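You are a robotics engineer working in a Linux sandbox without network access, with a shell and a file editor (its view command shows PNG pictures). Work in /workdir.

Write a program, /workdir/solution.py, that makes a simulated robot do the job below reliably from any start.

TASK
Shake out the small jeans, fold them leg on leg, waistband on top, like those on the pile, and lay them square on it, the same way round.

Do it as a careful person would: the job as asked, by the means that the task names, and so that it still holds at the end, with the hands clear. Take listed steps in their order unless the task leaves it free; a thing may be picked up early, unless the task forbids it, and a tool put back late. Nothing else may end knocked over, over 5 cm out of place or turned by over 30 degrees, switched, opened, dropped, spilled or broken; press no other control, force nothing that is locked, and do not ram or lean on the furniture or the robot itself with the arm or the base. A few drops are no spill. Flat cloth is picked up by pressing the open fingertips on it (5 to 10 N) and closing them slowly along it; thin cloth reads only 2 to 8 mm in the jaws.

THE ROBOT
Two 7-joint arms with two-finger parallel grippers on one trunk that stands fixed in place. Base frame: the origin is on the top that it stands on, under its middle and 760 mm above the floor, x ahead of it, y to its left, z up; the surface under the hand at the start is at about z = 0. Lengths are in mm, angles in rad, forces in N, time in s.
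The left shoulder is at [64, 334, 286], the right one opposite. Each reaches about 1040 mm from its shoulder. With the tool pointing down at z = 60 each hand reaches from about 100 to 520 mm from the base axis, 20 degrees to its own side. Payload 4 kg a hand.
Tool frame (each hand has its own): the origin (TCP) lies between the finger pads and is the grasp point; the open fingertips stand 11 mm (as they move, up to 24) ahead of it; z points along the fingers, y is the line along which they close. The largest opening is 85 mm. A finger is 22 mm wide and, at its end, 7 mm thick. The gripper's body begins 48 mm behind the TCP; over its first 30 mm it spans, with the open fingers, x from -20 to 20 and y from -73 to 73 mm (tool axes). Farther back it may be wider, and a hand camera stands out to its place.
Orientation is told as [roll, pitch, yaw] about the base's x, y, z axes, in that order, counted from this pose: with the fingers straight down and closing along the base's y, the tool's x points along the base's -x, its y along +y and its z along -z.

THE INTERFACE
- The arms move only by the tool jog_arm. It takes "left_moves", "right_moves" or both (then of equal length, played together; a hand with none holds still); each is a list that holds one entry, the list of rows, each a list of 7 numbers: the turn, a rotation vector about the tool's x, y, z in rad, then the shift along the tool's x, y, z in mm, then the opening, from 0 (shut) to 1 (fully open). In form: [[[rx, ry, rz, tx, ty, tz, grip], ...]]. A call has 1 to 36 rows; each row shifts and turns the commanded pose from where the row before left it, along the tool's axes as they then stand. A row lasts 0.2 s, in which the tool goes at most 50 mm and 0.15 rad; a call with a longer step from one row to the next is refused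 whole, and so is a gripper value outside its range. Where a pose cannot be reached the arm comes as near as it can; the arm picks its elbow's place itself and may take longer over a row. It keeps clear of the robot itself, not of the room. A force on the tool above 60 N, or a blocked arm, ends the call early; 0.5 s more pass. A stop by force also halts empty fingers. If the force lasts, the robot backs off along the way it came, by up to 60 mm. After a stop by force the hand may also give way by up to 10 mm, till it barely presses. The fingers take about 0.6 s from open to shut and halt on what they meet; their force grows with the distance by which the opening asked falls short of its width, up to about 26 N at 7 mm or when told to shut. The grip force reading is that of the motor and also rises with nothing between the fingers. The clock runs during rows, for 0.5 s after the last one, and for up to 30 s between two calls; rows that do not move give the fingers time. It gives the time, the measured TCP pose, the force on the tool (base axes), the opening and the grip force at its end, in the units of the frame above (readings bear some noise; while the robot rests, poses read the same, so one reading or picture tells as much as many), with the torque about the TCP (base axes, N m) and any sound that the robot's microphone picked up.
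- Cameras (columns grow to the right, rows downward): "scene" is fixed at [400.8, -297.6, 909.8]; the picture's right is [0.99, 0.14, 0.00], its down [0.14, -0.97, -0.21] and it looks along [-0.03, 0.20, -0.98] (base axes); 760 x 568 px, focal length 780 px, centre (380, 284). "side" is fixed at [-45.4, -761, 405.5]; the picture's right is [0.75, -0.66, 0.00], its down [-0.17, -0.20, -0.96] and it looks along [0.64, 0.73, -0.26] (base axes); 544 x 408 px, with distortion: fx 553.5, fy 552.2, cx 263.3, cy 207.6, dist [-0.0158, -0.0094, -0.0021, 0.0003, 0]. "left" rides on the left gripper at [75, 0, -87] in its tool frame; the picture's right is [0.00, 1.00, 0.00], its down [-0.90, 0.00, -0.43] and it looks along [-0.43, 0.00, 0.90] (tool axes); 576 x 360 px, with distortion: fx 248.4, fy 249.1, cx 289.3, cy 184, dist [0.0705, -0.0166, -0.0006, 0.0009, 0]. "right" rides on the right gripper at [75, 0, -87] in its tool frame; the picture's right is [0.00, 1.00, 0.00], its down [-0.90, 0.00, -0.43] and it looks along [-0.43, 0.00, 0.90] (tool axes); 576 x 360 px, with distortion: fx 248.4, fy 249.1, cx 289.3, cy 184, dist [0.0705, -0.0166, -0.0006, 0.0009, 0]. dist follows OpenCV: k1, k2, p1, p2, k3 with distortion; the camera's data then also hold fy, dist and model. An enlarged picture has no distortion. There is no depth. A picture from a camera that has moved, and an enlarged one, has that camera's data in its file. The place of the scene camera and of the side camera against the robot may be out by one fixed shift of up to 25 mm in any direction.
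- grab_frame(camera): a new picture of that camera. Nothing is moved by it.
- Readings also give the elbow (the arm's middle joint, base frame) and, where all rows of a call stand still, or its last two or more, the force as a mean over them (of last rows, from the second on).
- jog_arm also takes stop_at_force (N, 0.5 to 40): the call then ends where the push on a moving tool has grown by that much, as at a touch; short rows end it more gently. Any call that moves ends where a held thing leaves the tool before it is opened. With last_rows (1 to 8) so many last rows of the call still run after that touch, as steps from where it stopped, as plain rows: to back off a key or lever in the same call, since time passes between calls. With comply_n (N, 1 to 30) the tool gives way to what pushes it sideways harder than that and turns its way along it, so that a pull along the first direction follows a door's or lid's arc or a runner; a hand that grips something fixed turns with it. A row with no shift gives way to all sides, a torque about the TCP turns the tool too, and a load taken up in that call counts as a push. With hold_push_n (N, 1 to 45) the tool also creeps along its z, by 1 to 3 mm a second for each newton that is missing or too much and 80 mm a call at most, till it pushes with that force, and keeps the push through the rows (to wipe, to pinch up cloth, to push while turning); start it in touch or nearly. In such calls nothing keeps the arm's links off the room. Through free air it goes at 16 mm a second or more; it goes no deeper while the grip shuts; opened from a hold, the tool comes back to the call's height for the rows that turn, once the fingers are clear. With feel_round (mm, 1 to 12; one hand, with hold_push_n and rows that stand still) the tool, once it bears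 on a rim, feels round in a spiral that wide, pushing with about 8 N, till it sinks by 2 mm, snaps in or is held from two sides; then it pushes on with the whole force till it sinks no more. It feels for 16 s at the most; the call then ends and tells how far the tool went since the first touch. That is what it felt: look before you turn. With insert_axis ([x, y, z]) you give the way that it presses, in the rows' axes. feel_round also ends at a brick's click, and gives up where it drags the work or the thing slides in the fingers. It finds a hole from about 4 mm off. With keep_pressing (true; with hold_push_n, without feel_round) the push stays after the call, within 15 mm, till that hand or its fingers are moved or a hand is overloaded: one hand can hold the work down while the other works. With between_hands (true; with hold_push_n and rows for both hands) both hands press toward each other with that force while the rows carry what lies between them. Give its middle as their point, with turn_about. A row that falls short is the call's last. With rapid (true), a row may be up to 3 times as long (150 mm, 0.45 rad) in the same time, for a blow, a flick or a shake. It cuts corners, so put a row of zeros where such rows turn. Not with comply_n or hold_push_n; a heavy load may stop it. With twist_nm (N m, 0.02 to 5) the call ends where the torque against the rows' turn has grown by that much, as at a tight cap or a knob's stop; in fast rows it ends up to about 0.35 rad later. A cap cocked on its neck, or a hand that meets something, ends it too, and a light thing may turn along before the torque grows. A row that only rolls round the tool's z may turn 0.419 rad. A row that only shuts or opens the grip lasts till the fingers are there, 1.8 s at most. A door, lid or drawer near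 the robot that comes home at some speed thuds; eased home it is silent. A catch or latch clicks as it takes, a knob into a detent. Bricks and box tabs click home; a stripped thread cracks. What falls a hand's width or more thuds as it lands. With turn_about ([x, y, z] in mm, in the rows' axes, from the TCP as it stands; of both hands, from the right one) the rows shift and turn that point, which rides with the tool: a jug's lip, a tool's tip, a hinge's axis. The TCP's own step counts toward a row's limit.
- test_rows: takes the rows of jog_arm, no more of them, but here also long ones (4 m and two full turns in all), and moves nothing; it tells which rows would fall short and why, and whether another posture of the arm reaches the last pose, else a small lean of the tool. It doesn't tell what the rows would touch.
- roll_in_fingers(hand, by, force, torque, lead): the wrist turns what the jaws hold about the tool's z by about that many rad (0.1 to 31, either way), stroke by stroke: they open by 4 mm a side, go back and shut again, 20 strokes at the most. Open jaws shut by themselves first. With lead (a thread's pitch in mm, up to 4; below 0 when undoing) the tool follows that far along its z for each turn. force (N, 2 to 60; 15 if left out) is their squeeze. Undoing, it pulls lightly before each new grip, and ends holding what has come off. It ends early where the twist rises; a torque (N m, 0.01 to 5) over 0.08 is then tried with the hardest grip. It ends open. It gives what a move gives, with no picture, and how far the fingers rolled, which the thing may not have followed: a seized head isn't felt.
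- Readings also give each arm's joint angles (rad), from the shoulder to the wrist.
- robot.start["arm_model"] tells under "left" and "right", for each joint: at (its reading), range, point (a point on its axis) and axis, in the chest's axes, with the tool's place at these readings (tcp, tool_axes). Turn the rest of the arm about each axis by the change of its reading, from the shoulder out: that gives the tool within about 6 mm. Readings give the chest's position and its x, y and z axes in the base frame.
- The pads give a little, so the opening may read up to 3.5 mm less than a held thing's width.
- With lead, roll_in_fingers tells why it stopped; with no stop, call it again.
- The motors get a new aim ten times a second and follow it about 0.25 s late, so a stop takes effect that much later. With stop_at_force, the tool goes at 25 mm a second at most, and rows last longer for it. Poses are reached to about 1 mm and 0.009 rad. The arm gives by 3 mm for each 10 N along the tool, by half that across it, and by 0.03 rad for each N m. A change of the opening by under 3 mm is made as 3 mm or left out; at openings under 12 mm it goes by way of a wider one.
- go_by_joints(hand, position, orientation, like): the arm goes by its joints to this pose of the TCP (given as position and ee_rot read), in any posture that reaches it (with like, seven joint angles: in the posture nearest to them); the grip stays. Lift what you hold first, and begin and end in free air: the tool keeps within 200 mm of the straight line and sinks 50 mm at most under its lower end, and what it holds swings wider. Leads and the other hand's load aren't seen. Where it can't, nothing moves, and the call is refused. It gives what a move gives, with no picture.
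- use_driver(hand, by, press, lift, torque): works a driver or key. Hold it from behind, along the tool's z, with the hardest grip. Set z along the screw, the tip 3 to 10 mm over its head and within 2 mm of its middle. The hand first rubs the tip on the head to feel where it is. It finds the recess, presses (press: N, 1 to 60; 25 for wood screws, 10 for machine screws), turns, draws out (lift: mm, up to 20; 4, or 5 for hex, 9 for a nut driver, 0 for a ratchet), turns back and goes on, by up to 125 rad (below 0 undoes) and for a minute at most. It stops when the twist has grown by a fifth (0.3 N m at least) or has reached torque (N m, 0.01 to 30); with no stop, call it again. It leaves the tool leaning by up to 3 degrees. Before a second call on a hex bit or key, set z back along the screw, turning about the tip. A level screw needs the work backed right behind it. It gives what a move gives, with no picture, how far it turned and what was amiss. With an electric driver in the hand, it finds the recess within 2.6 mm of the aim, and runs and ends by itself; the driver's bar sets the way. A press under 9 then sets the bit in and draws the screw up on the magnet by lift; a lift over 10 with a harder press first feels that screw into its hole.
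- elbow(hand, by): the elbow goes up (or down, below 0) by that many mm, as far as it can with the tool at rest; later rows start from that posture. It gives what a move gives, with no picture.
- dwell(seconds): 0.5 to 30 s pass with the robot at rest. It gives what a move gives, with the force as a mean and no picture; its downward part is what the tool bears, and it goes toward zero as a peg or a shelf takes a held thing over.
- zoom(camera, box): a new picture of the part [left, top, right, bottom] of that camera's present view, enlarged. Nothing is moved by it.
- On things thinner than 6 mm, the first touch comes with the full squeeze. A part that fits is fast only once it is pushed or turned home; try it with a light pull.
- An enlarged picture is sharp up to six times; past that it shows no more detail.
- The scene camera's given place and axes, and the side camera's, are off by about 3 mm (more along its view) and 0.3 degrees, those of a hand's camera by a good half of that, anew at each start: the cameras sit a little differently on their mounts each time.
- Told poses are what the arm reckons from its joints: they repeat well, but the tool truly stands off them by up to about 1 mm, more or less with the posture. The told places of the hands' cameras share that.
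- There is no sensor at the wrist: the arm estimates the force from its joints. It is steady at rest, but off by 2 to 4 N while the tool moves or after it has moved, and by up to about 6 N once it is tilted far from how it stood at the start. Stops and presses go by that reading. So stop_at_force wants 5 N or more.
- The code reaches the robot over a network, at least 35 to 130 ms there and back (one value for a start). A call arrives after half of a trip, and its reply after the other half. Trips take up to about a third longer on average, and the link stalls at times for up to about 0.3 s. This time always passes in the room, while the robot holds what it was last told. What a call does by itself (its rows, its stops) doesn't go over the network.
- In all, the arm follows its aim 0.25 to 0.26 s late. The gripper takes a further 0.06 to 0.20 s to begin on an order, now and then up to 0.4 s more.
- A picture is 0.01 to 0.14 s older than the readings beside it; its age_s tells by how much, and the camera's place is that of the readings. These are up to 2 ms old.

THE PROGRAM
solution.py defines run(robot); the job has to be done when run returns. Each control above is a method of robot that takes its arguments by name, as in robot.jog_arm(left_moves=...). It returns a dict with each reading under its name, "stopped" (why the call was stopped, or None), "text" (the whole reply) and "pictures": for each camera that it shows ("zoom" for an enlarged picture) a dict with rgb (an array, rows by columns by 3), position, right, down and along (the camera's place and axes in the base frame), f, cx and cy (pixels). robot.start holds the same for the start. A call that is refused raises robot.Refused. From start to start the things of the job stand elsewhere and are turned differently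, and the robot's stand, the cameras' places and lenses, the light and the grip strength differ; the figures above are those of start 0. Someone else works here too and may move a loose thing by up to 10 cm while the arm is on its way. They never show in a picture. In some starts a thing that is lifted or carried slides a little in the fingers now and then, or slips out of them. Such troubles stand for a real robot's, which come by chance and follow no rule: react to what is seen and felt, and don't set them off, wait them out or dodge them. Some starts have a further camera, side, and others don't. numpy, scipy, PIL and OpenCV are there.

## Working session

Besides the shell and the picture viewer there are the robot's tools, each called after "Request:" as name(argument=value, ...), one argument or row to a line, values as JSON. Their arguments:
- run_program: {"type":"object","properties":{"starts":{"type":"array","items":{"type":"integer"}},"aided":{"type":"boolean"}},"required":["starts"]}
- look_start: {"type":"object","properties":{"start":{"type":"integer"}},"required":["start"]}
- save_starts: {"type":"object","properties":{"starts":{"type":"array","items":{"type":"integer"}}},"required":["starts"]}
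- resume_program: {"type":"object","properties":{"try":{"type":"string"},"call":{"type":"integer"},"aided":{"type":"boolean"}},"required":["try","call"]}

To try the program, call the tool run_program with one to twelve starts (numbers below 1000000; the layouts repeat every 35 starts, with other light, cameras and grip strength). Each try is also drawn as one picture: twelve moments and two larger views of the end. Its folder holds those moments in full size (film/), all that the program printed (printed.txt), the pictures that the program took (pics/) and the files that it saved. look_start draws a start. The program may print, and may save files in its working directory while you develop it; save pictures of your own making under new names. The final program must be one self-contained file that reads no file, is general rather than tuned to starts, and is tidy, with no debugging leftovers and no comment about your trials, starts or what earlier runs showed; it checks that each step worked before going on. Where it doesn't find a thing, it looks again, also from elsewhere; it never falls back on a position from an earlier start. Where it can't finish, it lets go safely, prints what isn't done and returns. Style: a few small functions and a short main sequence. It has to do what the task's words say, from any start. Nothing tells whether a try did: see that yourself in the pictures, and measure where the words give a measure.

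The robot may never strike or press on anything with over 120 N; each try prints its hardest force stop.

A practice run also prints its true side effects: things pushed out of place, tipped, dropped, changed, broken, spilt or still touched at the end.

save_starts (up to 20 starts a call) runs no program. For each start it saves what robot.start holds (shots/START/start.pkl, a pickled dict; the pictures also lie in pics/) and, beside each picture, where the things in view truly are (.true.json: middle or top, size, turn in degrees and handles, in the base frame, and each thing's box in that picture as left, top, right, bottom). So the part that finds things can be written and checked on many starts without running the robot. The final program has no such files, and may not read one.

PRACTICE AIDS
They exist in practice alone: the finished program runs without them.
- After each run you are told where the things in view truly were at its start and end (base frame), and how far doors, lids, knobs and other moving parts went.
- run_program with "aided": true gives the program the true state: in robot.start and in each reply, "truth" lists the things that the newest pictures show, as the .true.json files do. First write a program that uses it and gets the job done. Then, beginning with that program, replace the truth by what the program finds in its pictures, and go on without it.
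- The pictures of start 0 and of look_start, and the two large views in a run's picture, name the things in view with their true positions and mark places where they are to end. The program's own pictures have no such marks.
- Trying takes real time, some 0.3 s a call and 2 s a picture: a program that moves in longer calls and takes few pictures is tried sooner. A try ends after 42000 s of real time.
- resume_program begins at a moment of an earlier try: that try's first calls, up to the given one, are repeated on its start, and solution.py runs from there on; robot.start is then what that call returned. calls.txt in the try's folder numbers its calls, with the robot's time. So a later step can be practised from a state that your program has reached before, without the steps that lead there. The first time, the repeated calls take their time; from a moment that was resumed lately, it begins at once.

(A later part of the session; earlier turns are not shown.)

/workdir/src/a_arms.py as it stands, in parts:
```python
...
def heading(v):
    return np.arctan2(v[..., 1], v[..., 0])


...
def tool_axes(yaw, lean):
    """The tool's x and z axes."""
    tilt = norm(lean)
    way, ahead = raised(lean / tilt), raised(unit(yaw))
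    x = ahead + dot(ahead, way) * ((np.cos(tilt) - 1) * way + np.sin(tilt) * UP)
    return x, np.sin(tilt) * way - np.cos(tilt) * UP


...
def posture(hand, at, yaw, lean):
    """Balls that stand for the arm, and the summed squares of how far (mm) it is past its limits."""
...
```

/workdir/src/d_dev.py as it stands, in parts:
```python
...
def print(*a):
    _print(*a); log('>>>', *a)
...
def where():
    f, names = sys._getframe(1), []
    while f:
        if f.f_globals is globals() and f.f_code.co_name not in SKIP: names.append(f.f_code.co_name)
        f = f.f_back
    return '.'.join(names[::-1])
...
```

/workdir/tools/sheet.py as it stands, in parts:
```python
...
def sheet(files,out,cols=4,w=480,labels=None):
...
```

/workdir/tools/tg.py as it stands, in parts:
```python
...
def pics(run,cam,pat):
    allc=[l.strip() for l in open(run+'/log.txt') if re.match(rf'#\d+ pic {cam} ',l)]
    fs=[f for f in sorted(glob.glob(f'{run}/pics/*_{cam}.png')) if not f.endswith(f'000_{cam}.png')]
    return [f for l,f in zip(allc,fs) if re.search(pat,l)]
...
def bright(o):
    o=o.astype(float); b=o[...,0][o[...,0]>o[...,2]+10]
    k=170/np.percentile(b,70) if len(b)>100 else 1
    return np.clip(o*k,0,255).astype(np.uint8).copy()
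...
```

View /workdir/viz/d.png

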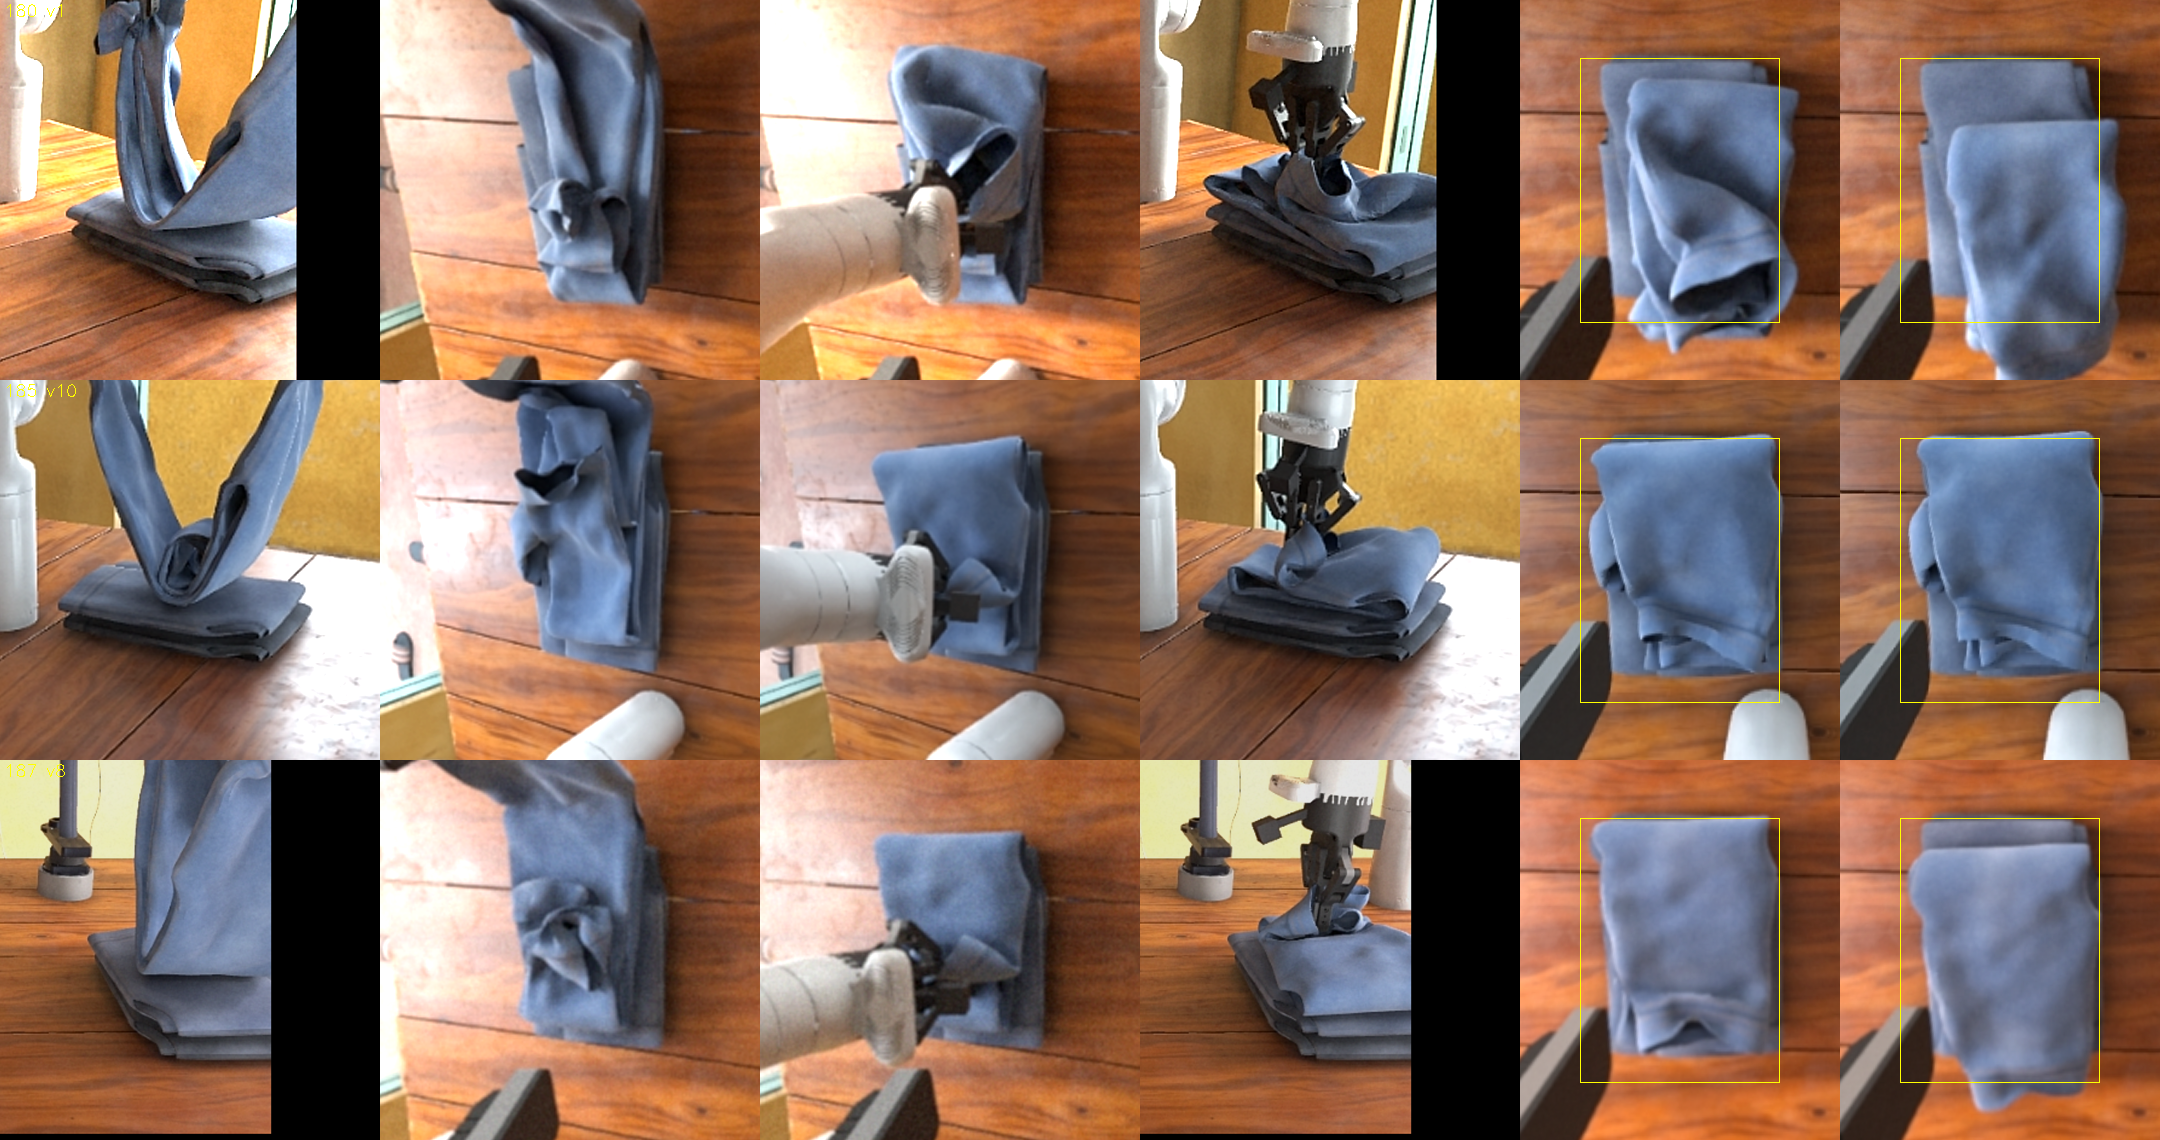

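View /workdir/viz/a.png

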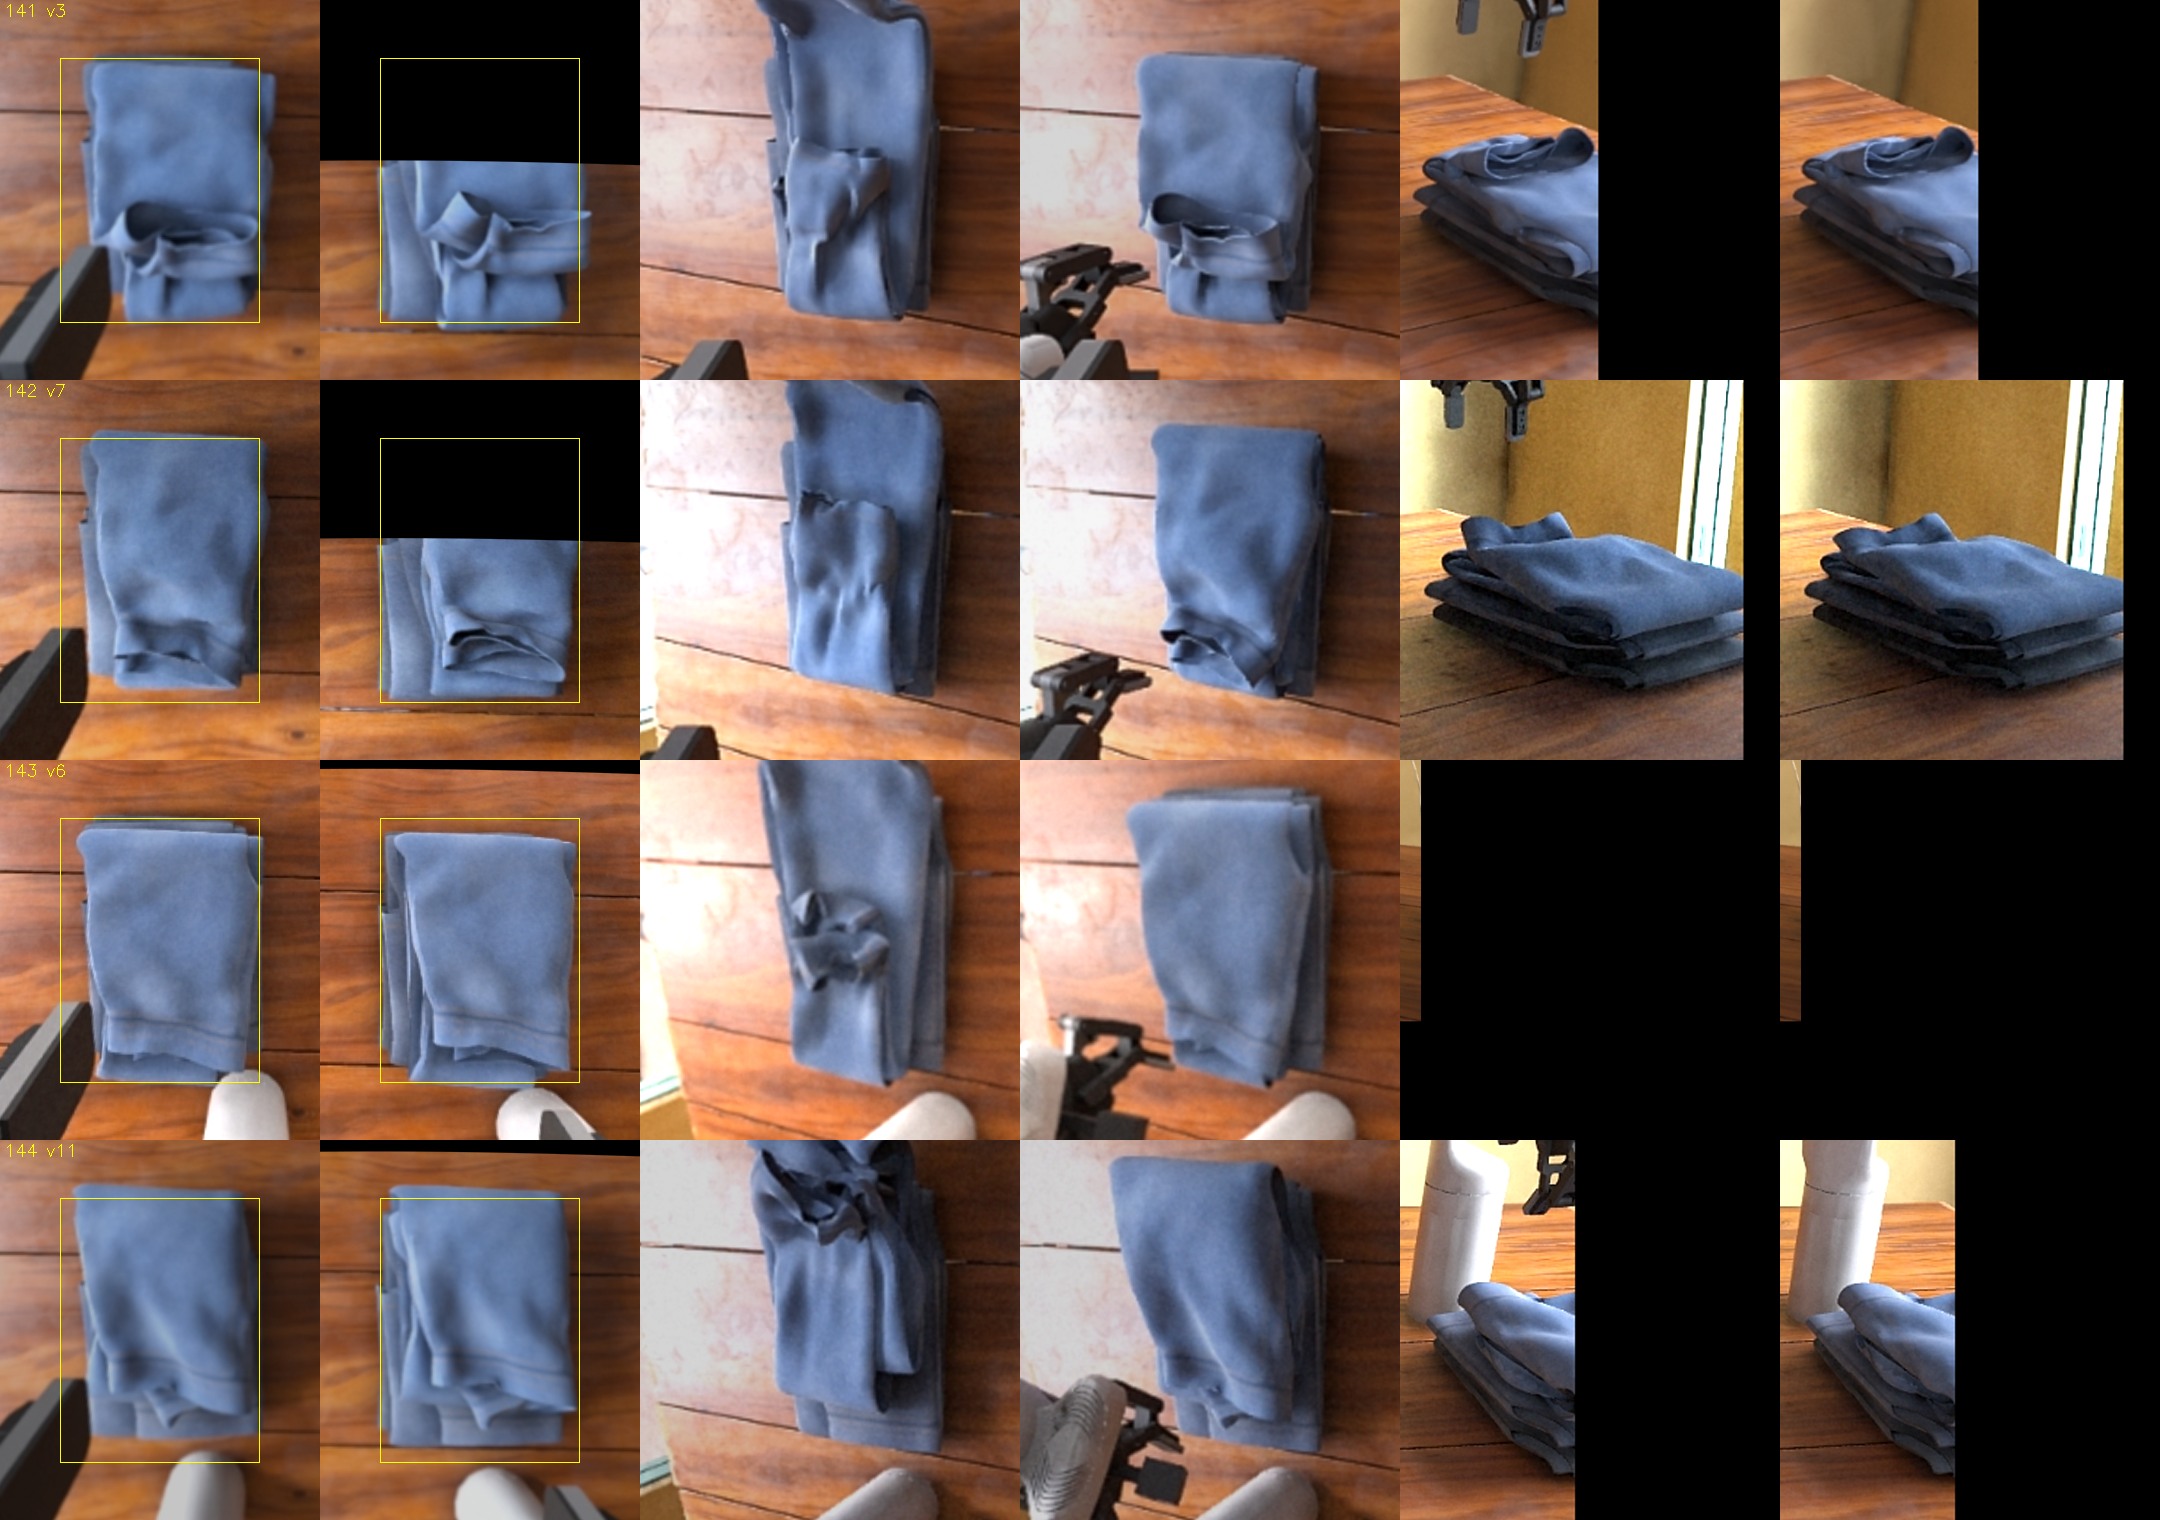

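View /workdir/viz/b.png

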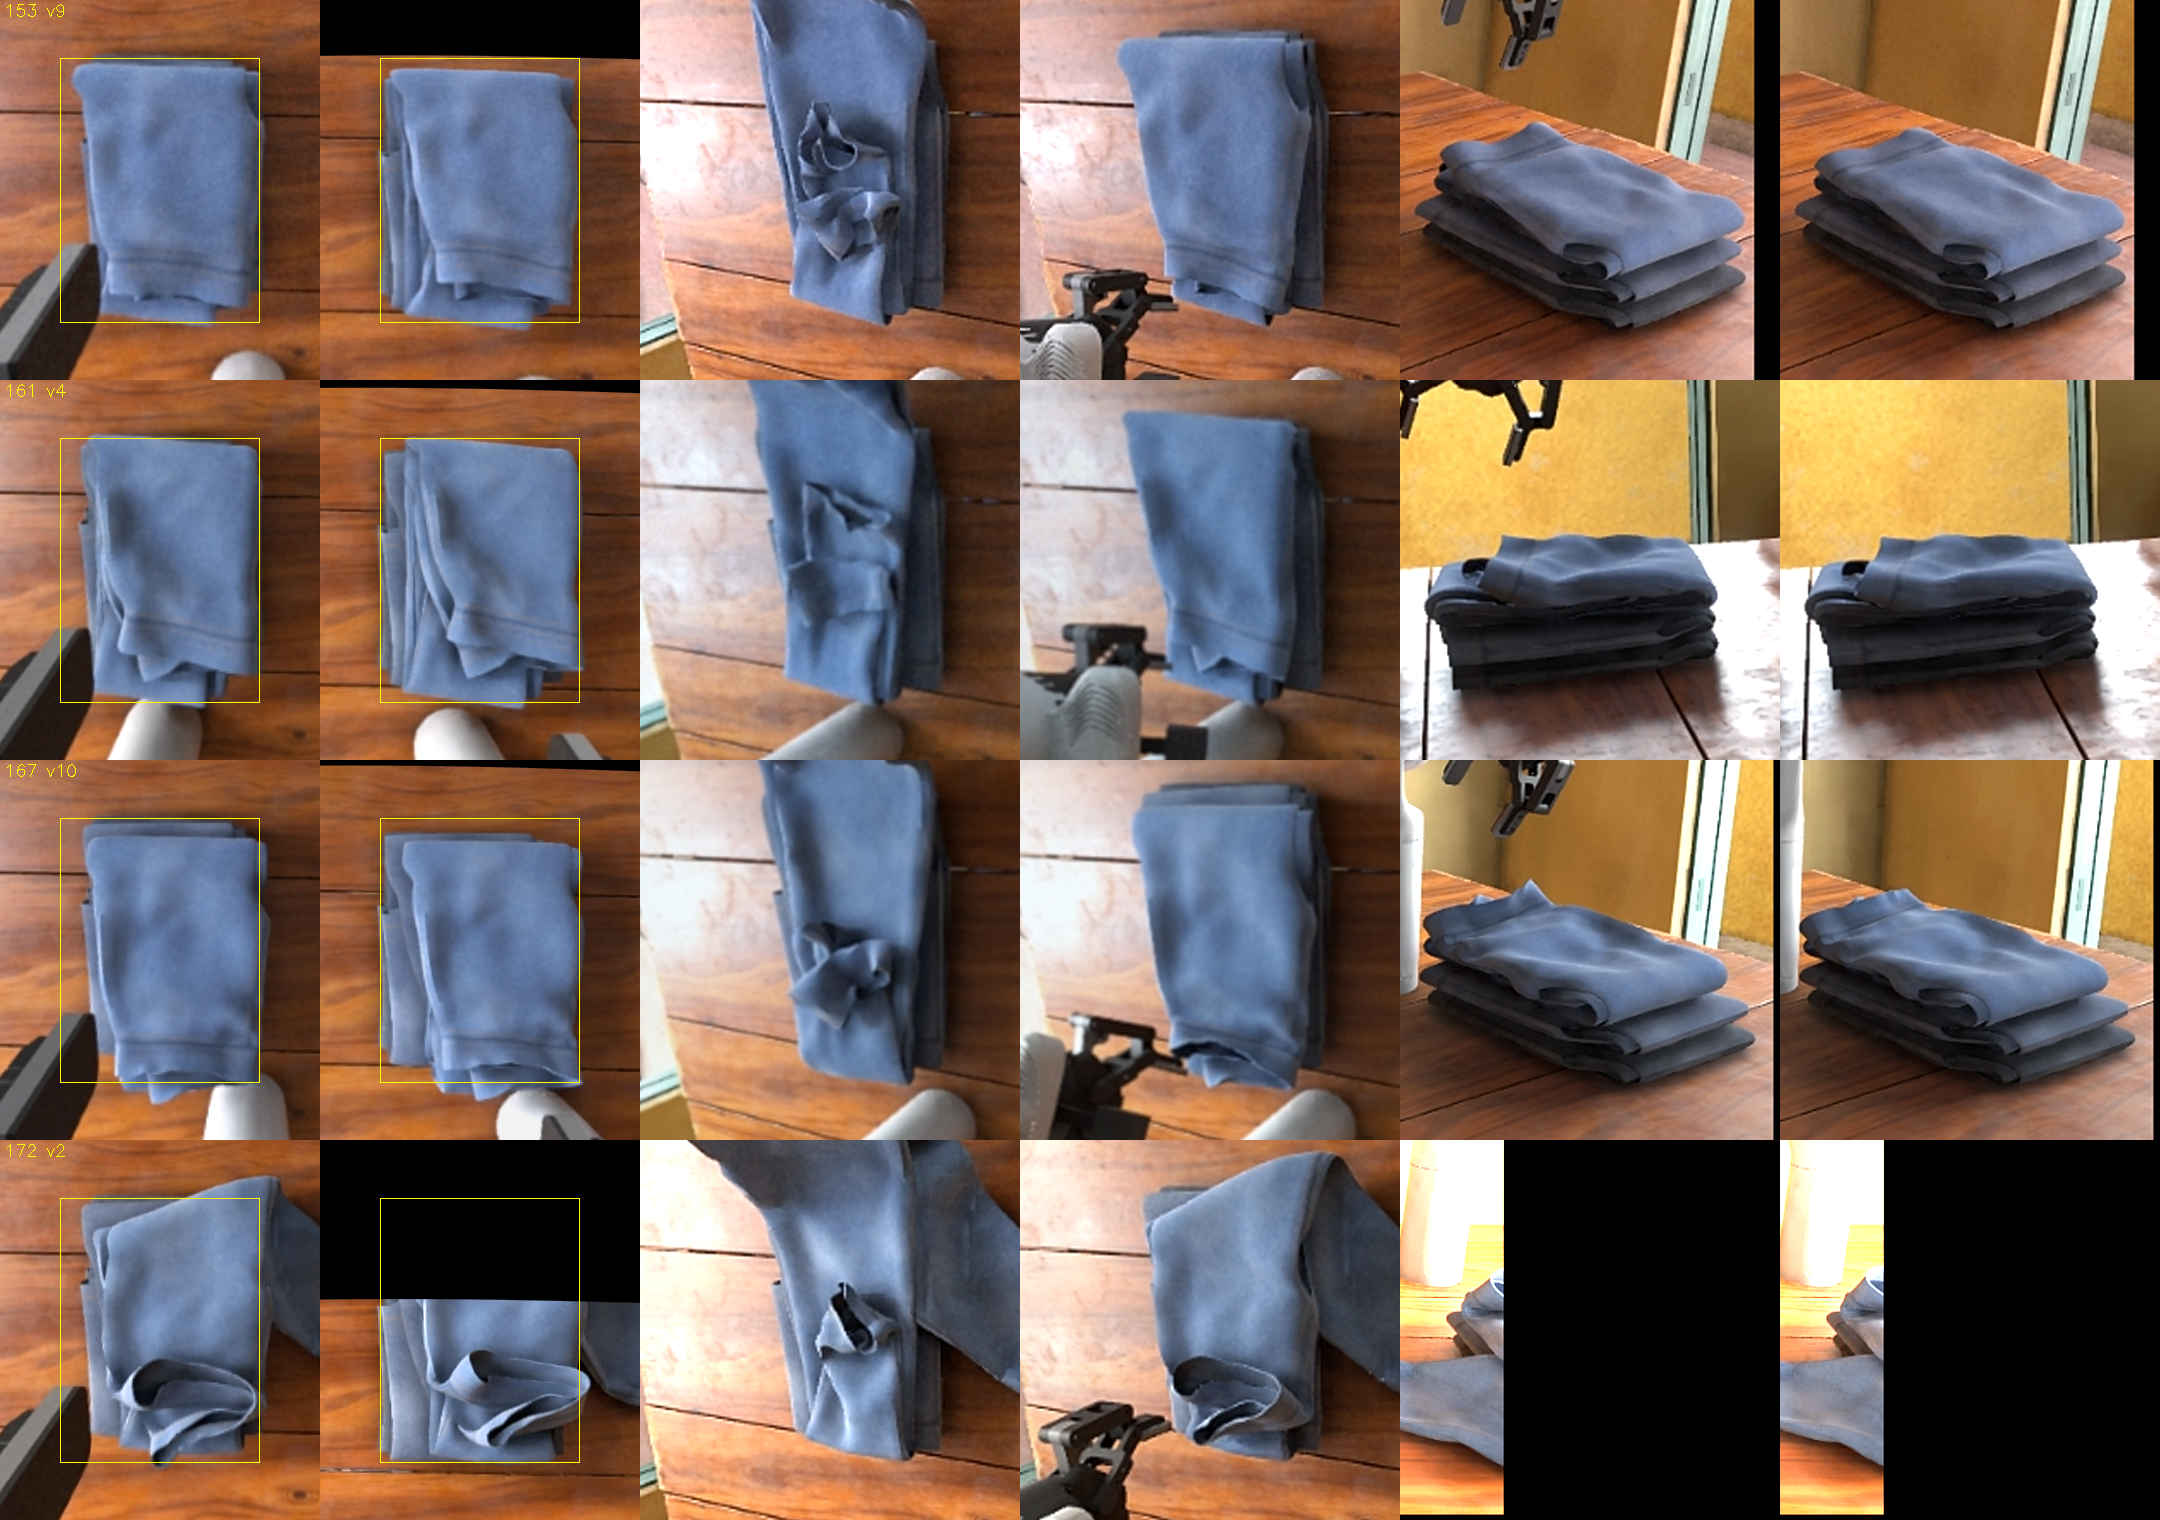

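```bash
cd /workdir; python3 - <<'E'
import sys; sys.path.insert(0,'/workdir/tools')
from tg import *
ims=[];lab=[]
for s in (178,185,187):
    r=f'runs/014_start{s}'; f=pics(r,'left','swing')
    for k in (3,6,13):
        ims.append(bright(cv2.imread(f[k]))); lab.append(f'{s} {k}')
sheet(ims,'viz/a.png',3,576,lab)
E
for s in 178 185 187; do grep -E "shake_out.shake_and_lay" runs/014_start$s/log.txt | head -14 | sed -E 's/ q\[[^]]*\]//g; s/ F\[[^]]*\]//g' | cut -c1-210 | awk 'NR==1||NR==2||NR>=10'; done; grep -E "smooth" runs/014_start187/log.txt | sed -E 's/ q\[[^]]*\]//g' | cut -c1-140 | head -20
```

```text
#49 [125.4/3185] shake_out.shake_and_lay.move s1 l:[488,409,744] w11.3 L[50,0] Y0 E[64,336,707] r:[312,410,744] w9.7 L[9,79] Y-0 E[197,-180,654] 
#50 [141.6/3600] shake_out.shake_and_lay.shake s0 l:[488,410,746] w11.3 L[50,0] Y0 E[62,336,707] r:[312,411,745] w9.7 L[8,79] Y-0 E[201,-180,653] 
#65 [155.9/3959] shake_out.shake_and_lay.shake.rest s0 l:[488,410,746] w11.3 L[50,0] Y0 E[63,336,707] r:[311,411,746] w9.7 L[8,79] Y-0 E[200,-180,653] 
#66 [160.0/4064] shake_out.shake_and_lay.move s1 l:[486,-117,343] w11.3 L[7,-3] Y-0 E[237,126,608] r:[311,-118,343] w8.7 L[2,24] Y-0 E[4,-335,703] 
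#67 [162.9/4142] shake_out.shake_and_lay.move s1 l:[488,-412,12] w11.3 L[13,-26] Y0 E[264,-16,412] r:[310,-415,13] w8.5 L[1,14] Y0 E[234,-475,641] 
#124 [281.4/6725] shake_out.shake_and_lay.move s1 l:[493,410,745] w10.8 L[50,1] Y0 E[68,337,707] r:[310,413,744] w10.3 L[9,79] Y-0 E[197,-178,653] 
#125 [297.7/7004] shake_out.shake_and_lay.shake s0 l:[494,410,746] w10.8 L[50,1] Y0 E[68,337,706] r:[311,412,745] w10.3 L[9,79] Y-0 E[201,-180,653] 
#49 [130.1/3388] shake_out.shake_and_lay.move s1 l:[475,382,745] w5.6 L[49,-7] Y0 E[61,336,707] r:[323,380,747] w6.8 L[11,75] Y-0 E[186,-193,663] 
#50 [143.7/3740] shake_out.shake_and_lay.shake s0 l:[476,383,745] w5.6 L[49,-7] Y-0 E[59,336,707] r:[322,379,747] w6.8 L[11,75] Y0 E[193,-197,662] 
#65 [156.5/4021] shake_out.shake_and_lay.shake.rest s0 l:[476,382,745] w5.6 L[49,-7] Y-0 E[58,336,707] r:[322,380,746] w6.8 L[11,75] Y0 E[193,-196,662] 
#66 [160.4/4144] shake_out.shake_and_lay.move s1 l:[478,-113,342] w5.6 L[4,-9] Y0 E[232,156,629] r:[321,-111,340] w6.5 L[7,28] Y-0 E[-16,-330,700] 
#67 [163.3/4252] shake_out.shake_and_lay.move s1 l:[477,-413,12] w6.0 L[8,-27] Y-0 E[277,-9,410] r:[321,-416,14] w6.5 L[6,17] Y0 E[224,-489,639] 
#47 [150.8/4217] shake_out.shake_and_lay.move s1 l:[488,34,745] w7.7 L[42,-34] Y1 E[98,304,704] r:[315,30,745] w3.8 L[2,55] Y-0 E[119,-338,702] 
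#48 [168.1/4744] shake_out.shake_and_lay.shake s0 l:[488,34,745] w7.7 L[42,-34] Y0 E[96,305,704] r:[313,30,745] w3.8 L[2,55] Y0 E[122,-350,702] 
#63 [181.4/5044] shake_out.shake_and_lay.shake.rest s0 l:[488,33,745] w7.7 L[42,-34] Y0 E[97,304,704] r:[314,30,745] w3.8 L[2,55] Y-0 E[123,-350,701] 
#64 [184.3/5130] shake_out.shake_and_lay.move s1 l:[486,-266,443] w7.3 L[22,-26] Y0 E[186,113,624] r:[314,-266,442] w3.8 L[4,28] Y0 E[3,-295,701] 
#65 [187.4/5232] shake_out.shake_and_lay.move s1 l:[485,-468,15] w7.3 L[16,-35] Y-0 E[251,-29,395] r:[316,-469,15] w3.8 L[4,12] Y0 E[208,-502,640] 
#160 [349.9/9037] smooth.corner_view.swing s0 l:[500,-32,400] w85.0 F[-2,-1,0] L[10,0] Y-0 E[202,156,642] r:[430,-223,449] w85.0 F[0,0,2] L[
#161 pic left smooth.corner_view
#162 [351.6/9043] smooth.move s0 l:[448,51,207] w29.7 F[-1,-1,0] L[10,0] Y-0 E[159,202,674] r:[430,-223,449] w85.0 F[0,0,2] L[14,16] Y0 E[45
#163 [354.2/9084] smooth.move s0 l:[316,53,98] w29.7 F[1,-1,1] L[10,0] Y-0 E[113,179,675] r:[430,-223,449] w85.0 F[0,0,2] L[14,16] Y0 E[45,-
#164 [355.6/9116] smooth.lift_clear.move s0 l:[318,53,195] w85.0 F[0,0,0] L[10,0] Y-0 E[87,249,698] r:[430,-223,449] w85.0 F[0,0,2] L[14,16]
#165 [359.4/9132] smooth.corner_view.swing s0 l:[501,-33,400] w85.0 F[-1,0,0] L[10,0] Y-0 E[201,154,641] r:[430,-223,449] w85.0 F[0,0,2] L[1
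#166 pic left smooth.corner_view
#169 [361.4/9141] smooth.touch.move s0 l:[326,42,195] w85.0 F[0,-1,1] L[0,-1] Y0 E[129,221,686] r:[430,-223,449] w85.0 F[0,0,2] L[14,16] Y0 
#170 [362.6/9150] smooth.touch.move s0 l:[329,42,96] w85.0 F[0,0,1] L[0,0] Y0 E[172,168,658] r:[430,-223,449] w85.0 F[0,0,2] L[14,16] Y0 E[4
#171 [364.0/9183] smooth.touch.rest s0 l:[328,43,91] w85.0 F[-1,-1,2] L[0,0] Y0 E[174,166,656] r:[430,-223,449] w85.0 F[0,0,2] L[14,16] Y0 E
#172 [365.0/9204] smooth.rest s0 l:[328,43,83] w85.0 F[0,0,2] L[0,0] Y0 E[178,161,653] r:[430,-223,449] w85.0 F[0,0,2] L[14,16] Y0 E[45,-259
#173 [366.2/9228] smooth.lift_clear.move s0 l:[327,43,193] w85.0 F[-1,-1,0] L[0,0] Y0 E[132,221,686] r:[430,-223,449] w85.0 F[0,0,2] L[14,16
#176 [368.3/9238] smooth.touch.move s0 l:[533,66,194] w85.0 F[-1,-1,0] L[0,0] Y0 E[261,180,624] r:[430,-223,449] w85.0 F[-1,0,2] L[14,16] Y0
#177 [370.4/9244] smooth.touch.move s0 l:[535,68,96] w85.0 F[-1,0,1] L[0,0] Y0 E[290,158,593] r:[430,-223,449] w85.0 F[-1,0,2] L[14,16] Y0 E
#178 [371.8/9258] smooth.touch.rest s0 l:[534,68,85] w85.0 F[-1,-1,2] L[0,0] Y0 E[295,155,588] r:[430,-223,449] w85.0 F[-1,0,2] L[14,16] Y0 
#179 [372.8/9273] smooth.rest s0 l:[534,68,76] w85.0 F[-1,0,2] L[0,0] Y0 E[298,154,585] r:[430,-223,449] w85.0 F[-1,0,2] L[14,16] Y0 E[45,-2
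#180 [374.5/9300] smooth.lift_clear.move s0 l:[534,67,186] w85.0 F[0,0,1] L[0,0] Y0 E[263,178,621] r:[430,-223,449] w85.0 F[-1,0,2] L[14,16]
```

View /workdir/viz/a.png

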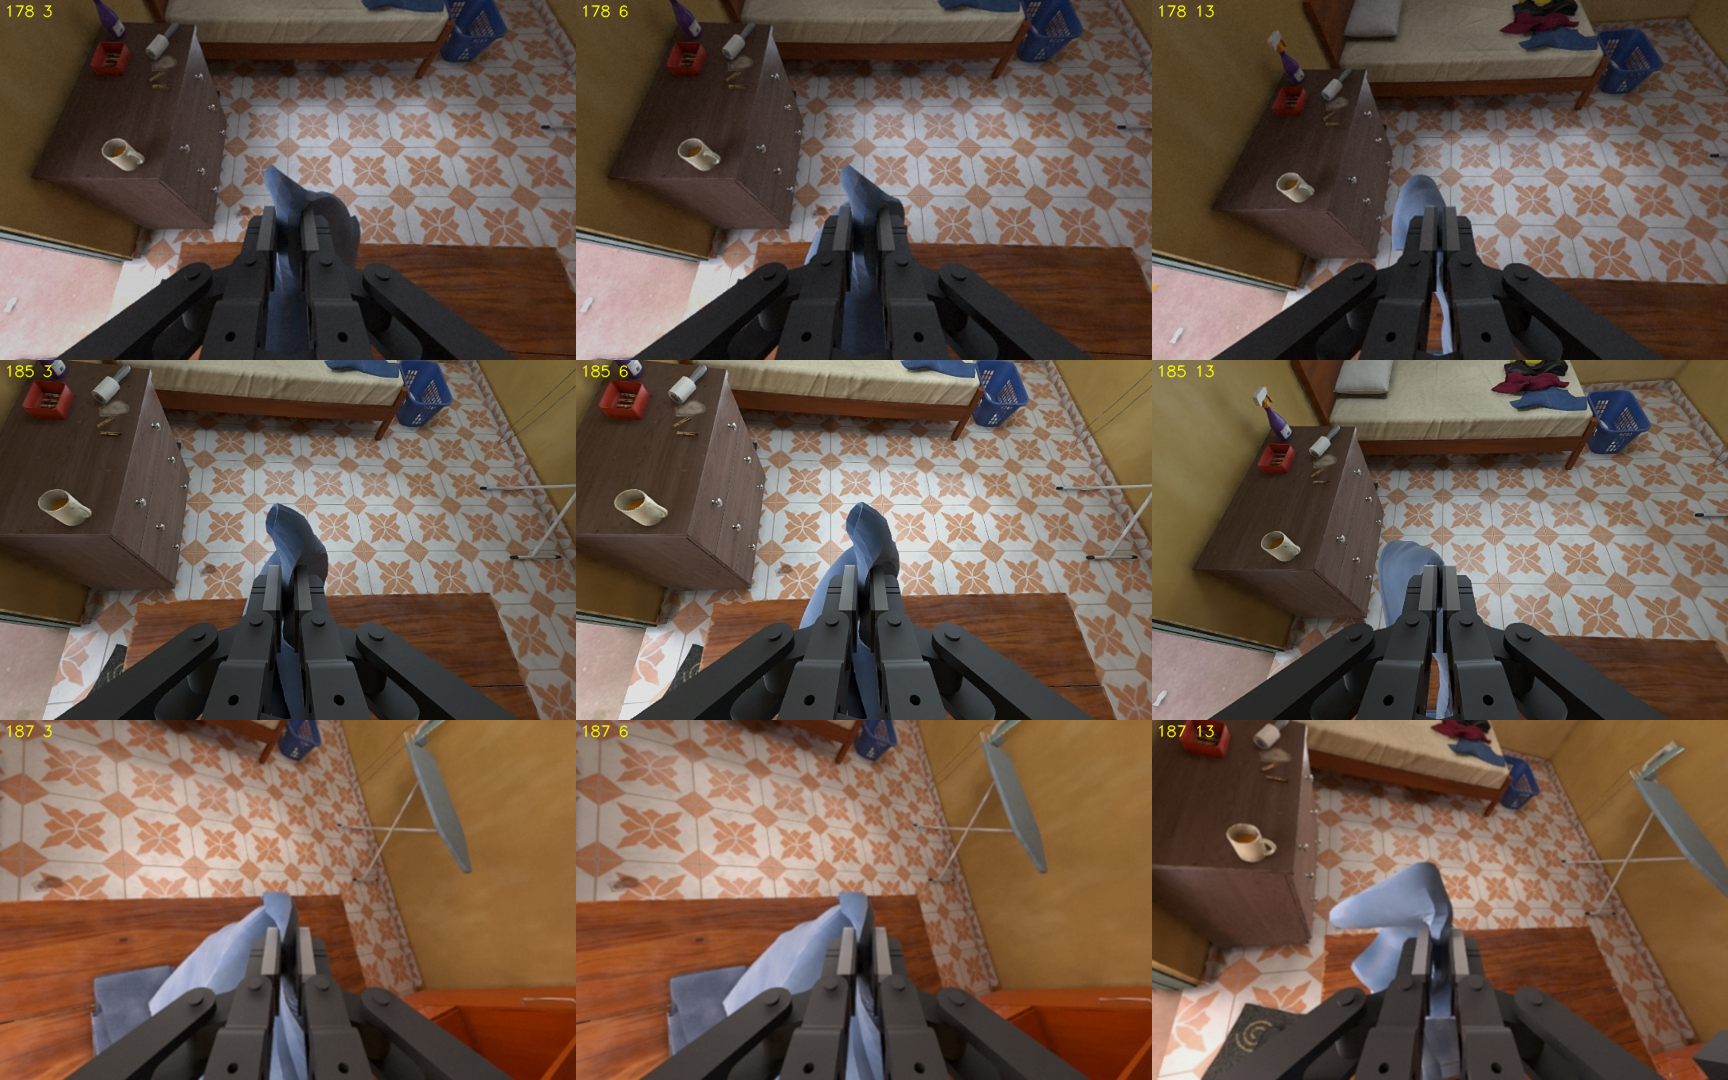

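```bash
cd /workdir; for r in runs/013_start{143,153,161} runs/014_start{178,185}; do grep -E "shake_out(.lay_by_hems)?.pinch.touch.rest" $r/log.txt | head -2| sed -E 's/ q\[[^]]*\]//g; s/ F\[[^]]*\]//g; s/ E\[[^]]*\]//g' | cut -c1-170; done
cat > /tmp/f1.py <<'E'
exec(open('/workdir/src/a_arms.py').read())
for x,z in ((490,745),(490,690),(505,777),(505,720)):
  for y in (30,150,250,300,345,395):
    best=None
    L=np.array([(a,b) for a in np.arange(0,1.3,.04) for b in np.arange(-1.9,.1,.05)])
    out=[]
    for yaw in (0,.2,.4):
        balls,bad=posture('left',np.array([x,y,z]),np.full(len(L),float(yaw)),L)
        tx,tz=tool_axes(np.full(len(L),float(yaw)),L)
        ok=bad<25
        if not ok.any(): out.append('-'); continue
        k=np.where(ok,np.abs(np.degrees(np.arcsin(tx[:,2])))+.3*np.abs(np.degrees(heading(tx))),1e9).argmin()
        out.append(f'yaw{yaw} L{np.degrees(L[k]).round()} rot{np.degrees(np.arcsin(tx[k,2])):.0f} hd{np.degrees(heading(tx[k])):.0f} W{balls[k,6].round()} E{balls[k,9].round()}')
    print(x,y,z,out[0],'|',out[2])
E
python3 /tmp/f1.py
```

```text
#44 [111.6/2931] shake_out.pinch.touch.rest s0 l:[454,195,4] w50.4 L[0,0] Y16 r:[284,152,2] w50.4 L[0,0] Y16 
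#59 [159.3/4163] shake_out.lay_by_hems.pinch.touch.rest s0 l:[511,221,7] w50.4 L[0,0] Y5 r:[309,230,3] w50.8 L[0,0] Y-0 
#45 [124.9/3199] shake_out.pinch.touch.rest s0 l:[483,183,3] w51.1 L[0,0] Y10 r:[310,159,2] w50.0 L[0,0] Y10 
#60 [179.5/4568] shake_out.lay_by_hems.pinch.touch.rest s0 l:[464,151,7] w50.4 L[0,0] Y1 r:[323,231,3] w50.8 L[6,0] Y-2 
#43 [111.7/2788] shake_out.pinch.touch.rest s0 l:[469,62,3] w49.9 L[0,0] Y12 r:[292,31,3] w50.4 L[0,0] Y12 
#58 [165.4/3917] shake_out.lay_by_hems.pinch.touch.rest s0 l:[519,124,3] w44.0 L[0,0] Y-18 r:[294,158,4] w44.5 L[0,0] Y18 
#46 [116.3/2910] shake_out.pinch.touch.rest s0 l:[434,114,2] w50.4 L[0,0] Y8 r:[253,90,3] w49.7 L[0,0] Y8 
#76 [179.6/4326] shake_out.lay_by_hems.pinch.touch.rest s0 l:[521,163,4] w43.9 L[0,0] Y-13 r:[332,227,2] w44.9 L[0,-1] Y-7 
#46 [118.4/2961] shake_out.pinch.touch.rest s0 l:[417,140,2] w50.8 L[0,0] Y26 r:[271,73,2] w51.2 L[0,0] Y26 
#76 [180.0/4431] shake_out.lay_by_hems.pinch.touch.rest s0 l:[511,202,5] w44.9 L[0,0] Y-11 r:[326,204,2] w44.9 L[0,0] Y6 
490 30 745 yaw0 L[   0. -109.] rot0 hd0 W[490. 342. 638.] E[180. 333. 689.] | yaw0.4 L[  44. -103.] rot-0 hd23 W[371. 312. 622.] E[ 69. 329. 707.]
490 150 745 yaw0 L[   5. -106.] rot2 hd3 W[476. 467. 654.] E[180. 369. 688.] | yaw0.4 L[  44. -103.] rot-0 hd23 W[371. 432. 622.] E[ 84. 338. 706.]
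490 250 745 yaw0 L[ 30. -92.] rot18 hd20 W[389. 562. 708.] E[132. 381. 698.] | yaw0.4 L[  44. -103.] rot-0 hd23 W[371. 532. 622.] E[116. 367. 702.]
490 300 745 yaw0 L[ 41. -86.] rot26 hd28 W[348. 596. 714.] E[118. 383. 700.] | yaw0.4 L[ 41. -86.] rot3 hd26 W[348. 596. 714.] E[118. 383. 700.]
490 345 745 yaw0 L[ 48. -77.] rot32 hd33 W[316. 625. 739.] E[112. 390. 700.] | yaw0.4 L[ 53. -86.] rot8 hd33 W[321. 621. 683.] E[112. 388. 700.]
490 395 745 yaw0 L[ 50. -54.] rot41 hd29 W[274. 628. 835.] E[109. 398. 699.] | yaw0.4 L[ 57. -74.] rot15 hd39 W[289. 656. 722.] E[109. 400. 698.]
490 30 690 yaw0 L[   0. -109.] rot0 hd0 W[490. 342. 583.] E[193. 334. 685.] | yaw0.4 L[ 21. -49.] rot0 hd23 W[387. 272. 889.] E[141. 316. 699.]
490 150 690 yaw0 L[  7. -97.] rot4 hd5 W[467. 476. 646.] E[174. 371. 689.] | yaw0.4 L[  44. -103.] rot-0 hd23 W[371. 432. 567.] E[103. 344. 705.]
490 250 690 yaw0 L[ 28. -80.] rot19 hd17 W[383. 561. 720.] E[128. 379. 699.] | yaw0.4 L[ 41. -97.] rot0 hd23 W[366. 542. 600.] E[122. 373. 700.]
490 300 690 yaw0 L[ 34. -63.] rot27 hd19 W[340. 575. 793.] E[114. 377. 701.] | yaw0.4 L[ 41. -83.] rot3 hd27 W[343. 595. 674.] E[115. 381. 700.]
490 345 690 yaw0 L[39.  0.] rot39 hd-0 W[282. 345. 947.] E[ 81. 331. 706.] | yaw0.4 L[ 46. -72.] rot10 hd32 W[313. 622. 719.] E[108. 385. 701.]
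490 395 690 yaw0 L[39.  0.] rot39 hd-0 W[282. 395. 947.] E[ 89. 338. 706.] | yaw0.4 L[ 53. -66.] rot16 hd37 W[285. 651. 722.] E[105. 395. 700.]
505 30 777 yaw0 L[   0. -109.] rot0 hd0 W[505. 342. 670.] E[192. 334. 686.] | yaw0.4 L[  44. -103.] rot-0 hd23 W[386. 312. 654.] E[ 77. 329. 707.]
505 150 777 yaw0 L[   0. -109.] rot0 hd0 W[505. 462. 670.] E[204. 373. 679.] | yaw0.4 L[  44. -103.] rot-0 hd23 W[386. 432. 654.] E[ 90. 340. 706.]
505 250 777 yaw0 L[ 25. -97.] rot14 hd17 W[424. 564. 716.] E[161. 395. 690.] | yaw0.4 L[  44. -103.] rot-0 hd23 W[386. 532. 654.] E[122. 368. 701.]
505 300 777 yaw0 L[ 39. -97.] rot21 hd28 W[387. 596. 692.] E[143. 398. 693.] | yaw0.4 L[  44. -103.] rot-0 hd23 W[386. 582. 654.] E[140. 392. 695.]
505 345 777 yaw0 L[ 48. -92.] rot27 hd35 W[356. 629. 700.] E[135. 406. 693.] | yaw0.4 L[ 48. -92.] rot5 hd29 W[356. 629. 700.] E[135. 406. 693.]
505 395 777 yaw0 L[ 55. -83.] rot33 hd40 W[325. 666. 722.] E[132. 421. 691.] | yaw0.4 L[ 55. -83.] rot10 hd35 W[325. 666. 722.] E[132. 421. 691.]
505 30 720 yaw0 L[   0. -109.] rot0 hd0 W[505. 342. 613.] E[199. 334. 683.] | yaw0.4 L[  44. -103.] rot-0 hd23 W[386. 312. 597.] E[ 92. 328. 706.]
505 150 720 yaw0 L[   5. -103.] rot2 hd3 W[491. 471. 644.] E[195. 374. 683.] | yaw0.4 L[  44. -103.] rot-0 hd23 W[386. 432. 597.] E[104. 344. 704.]
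505 250 720 yaw0 L[ 28. -89.] rot17 hd18 W[408. 565. 703.] E[147. 389. 694.] | yaw0.4 L[  44. -103.] rot-0 hd23 W[386. 532. 597.] E[133. 375. 698.]
505 300 720 yaw0 L[ 37. -80.] rot25 hd24 W[368. 600. 730.] E[133. 394. 696.] | yaw0.4 L[ 39. -86.] rot1 hd24 W[369. 600. 695.] E[133. 393. 696.]
505 345 720 yaw0 L[ 44. -72.] rot31 hd28 W[335. 625. 756.] E[125. 400. 696.] | yaw0.4 L[ 48. -83.] rot7 hd31 W[340. 629. 685.] E[126. 400. 696.]
505 395 720 yaw0 L[46.  0.] rot46 hd-0 W[268. 395. 950.] E[ 79. 336. 707.] | yaw0.4 L[ 53. -72.] rot13 hd36 W[309. 661. 726.] E[121. 411. 694.]
```

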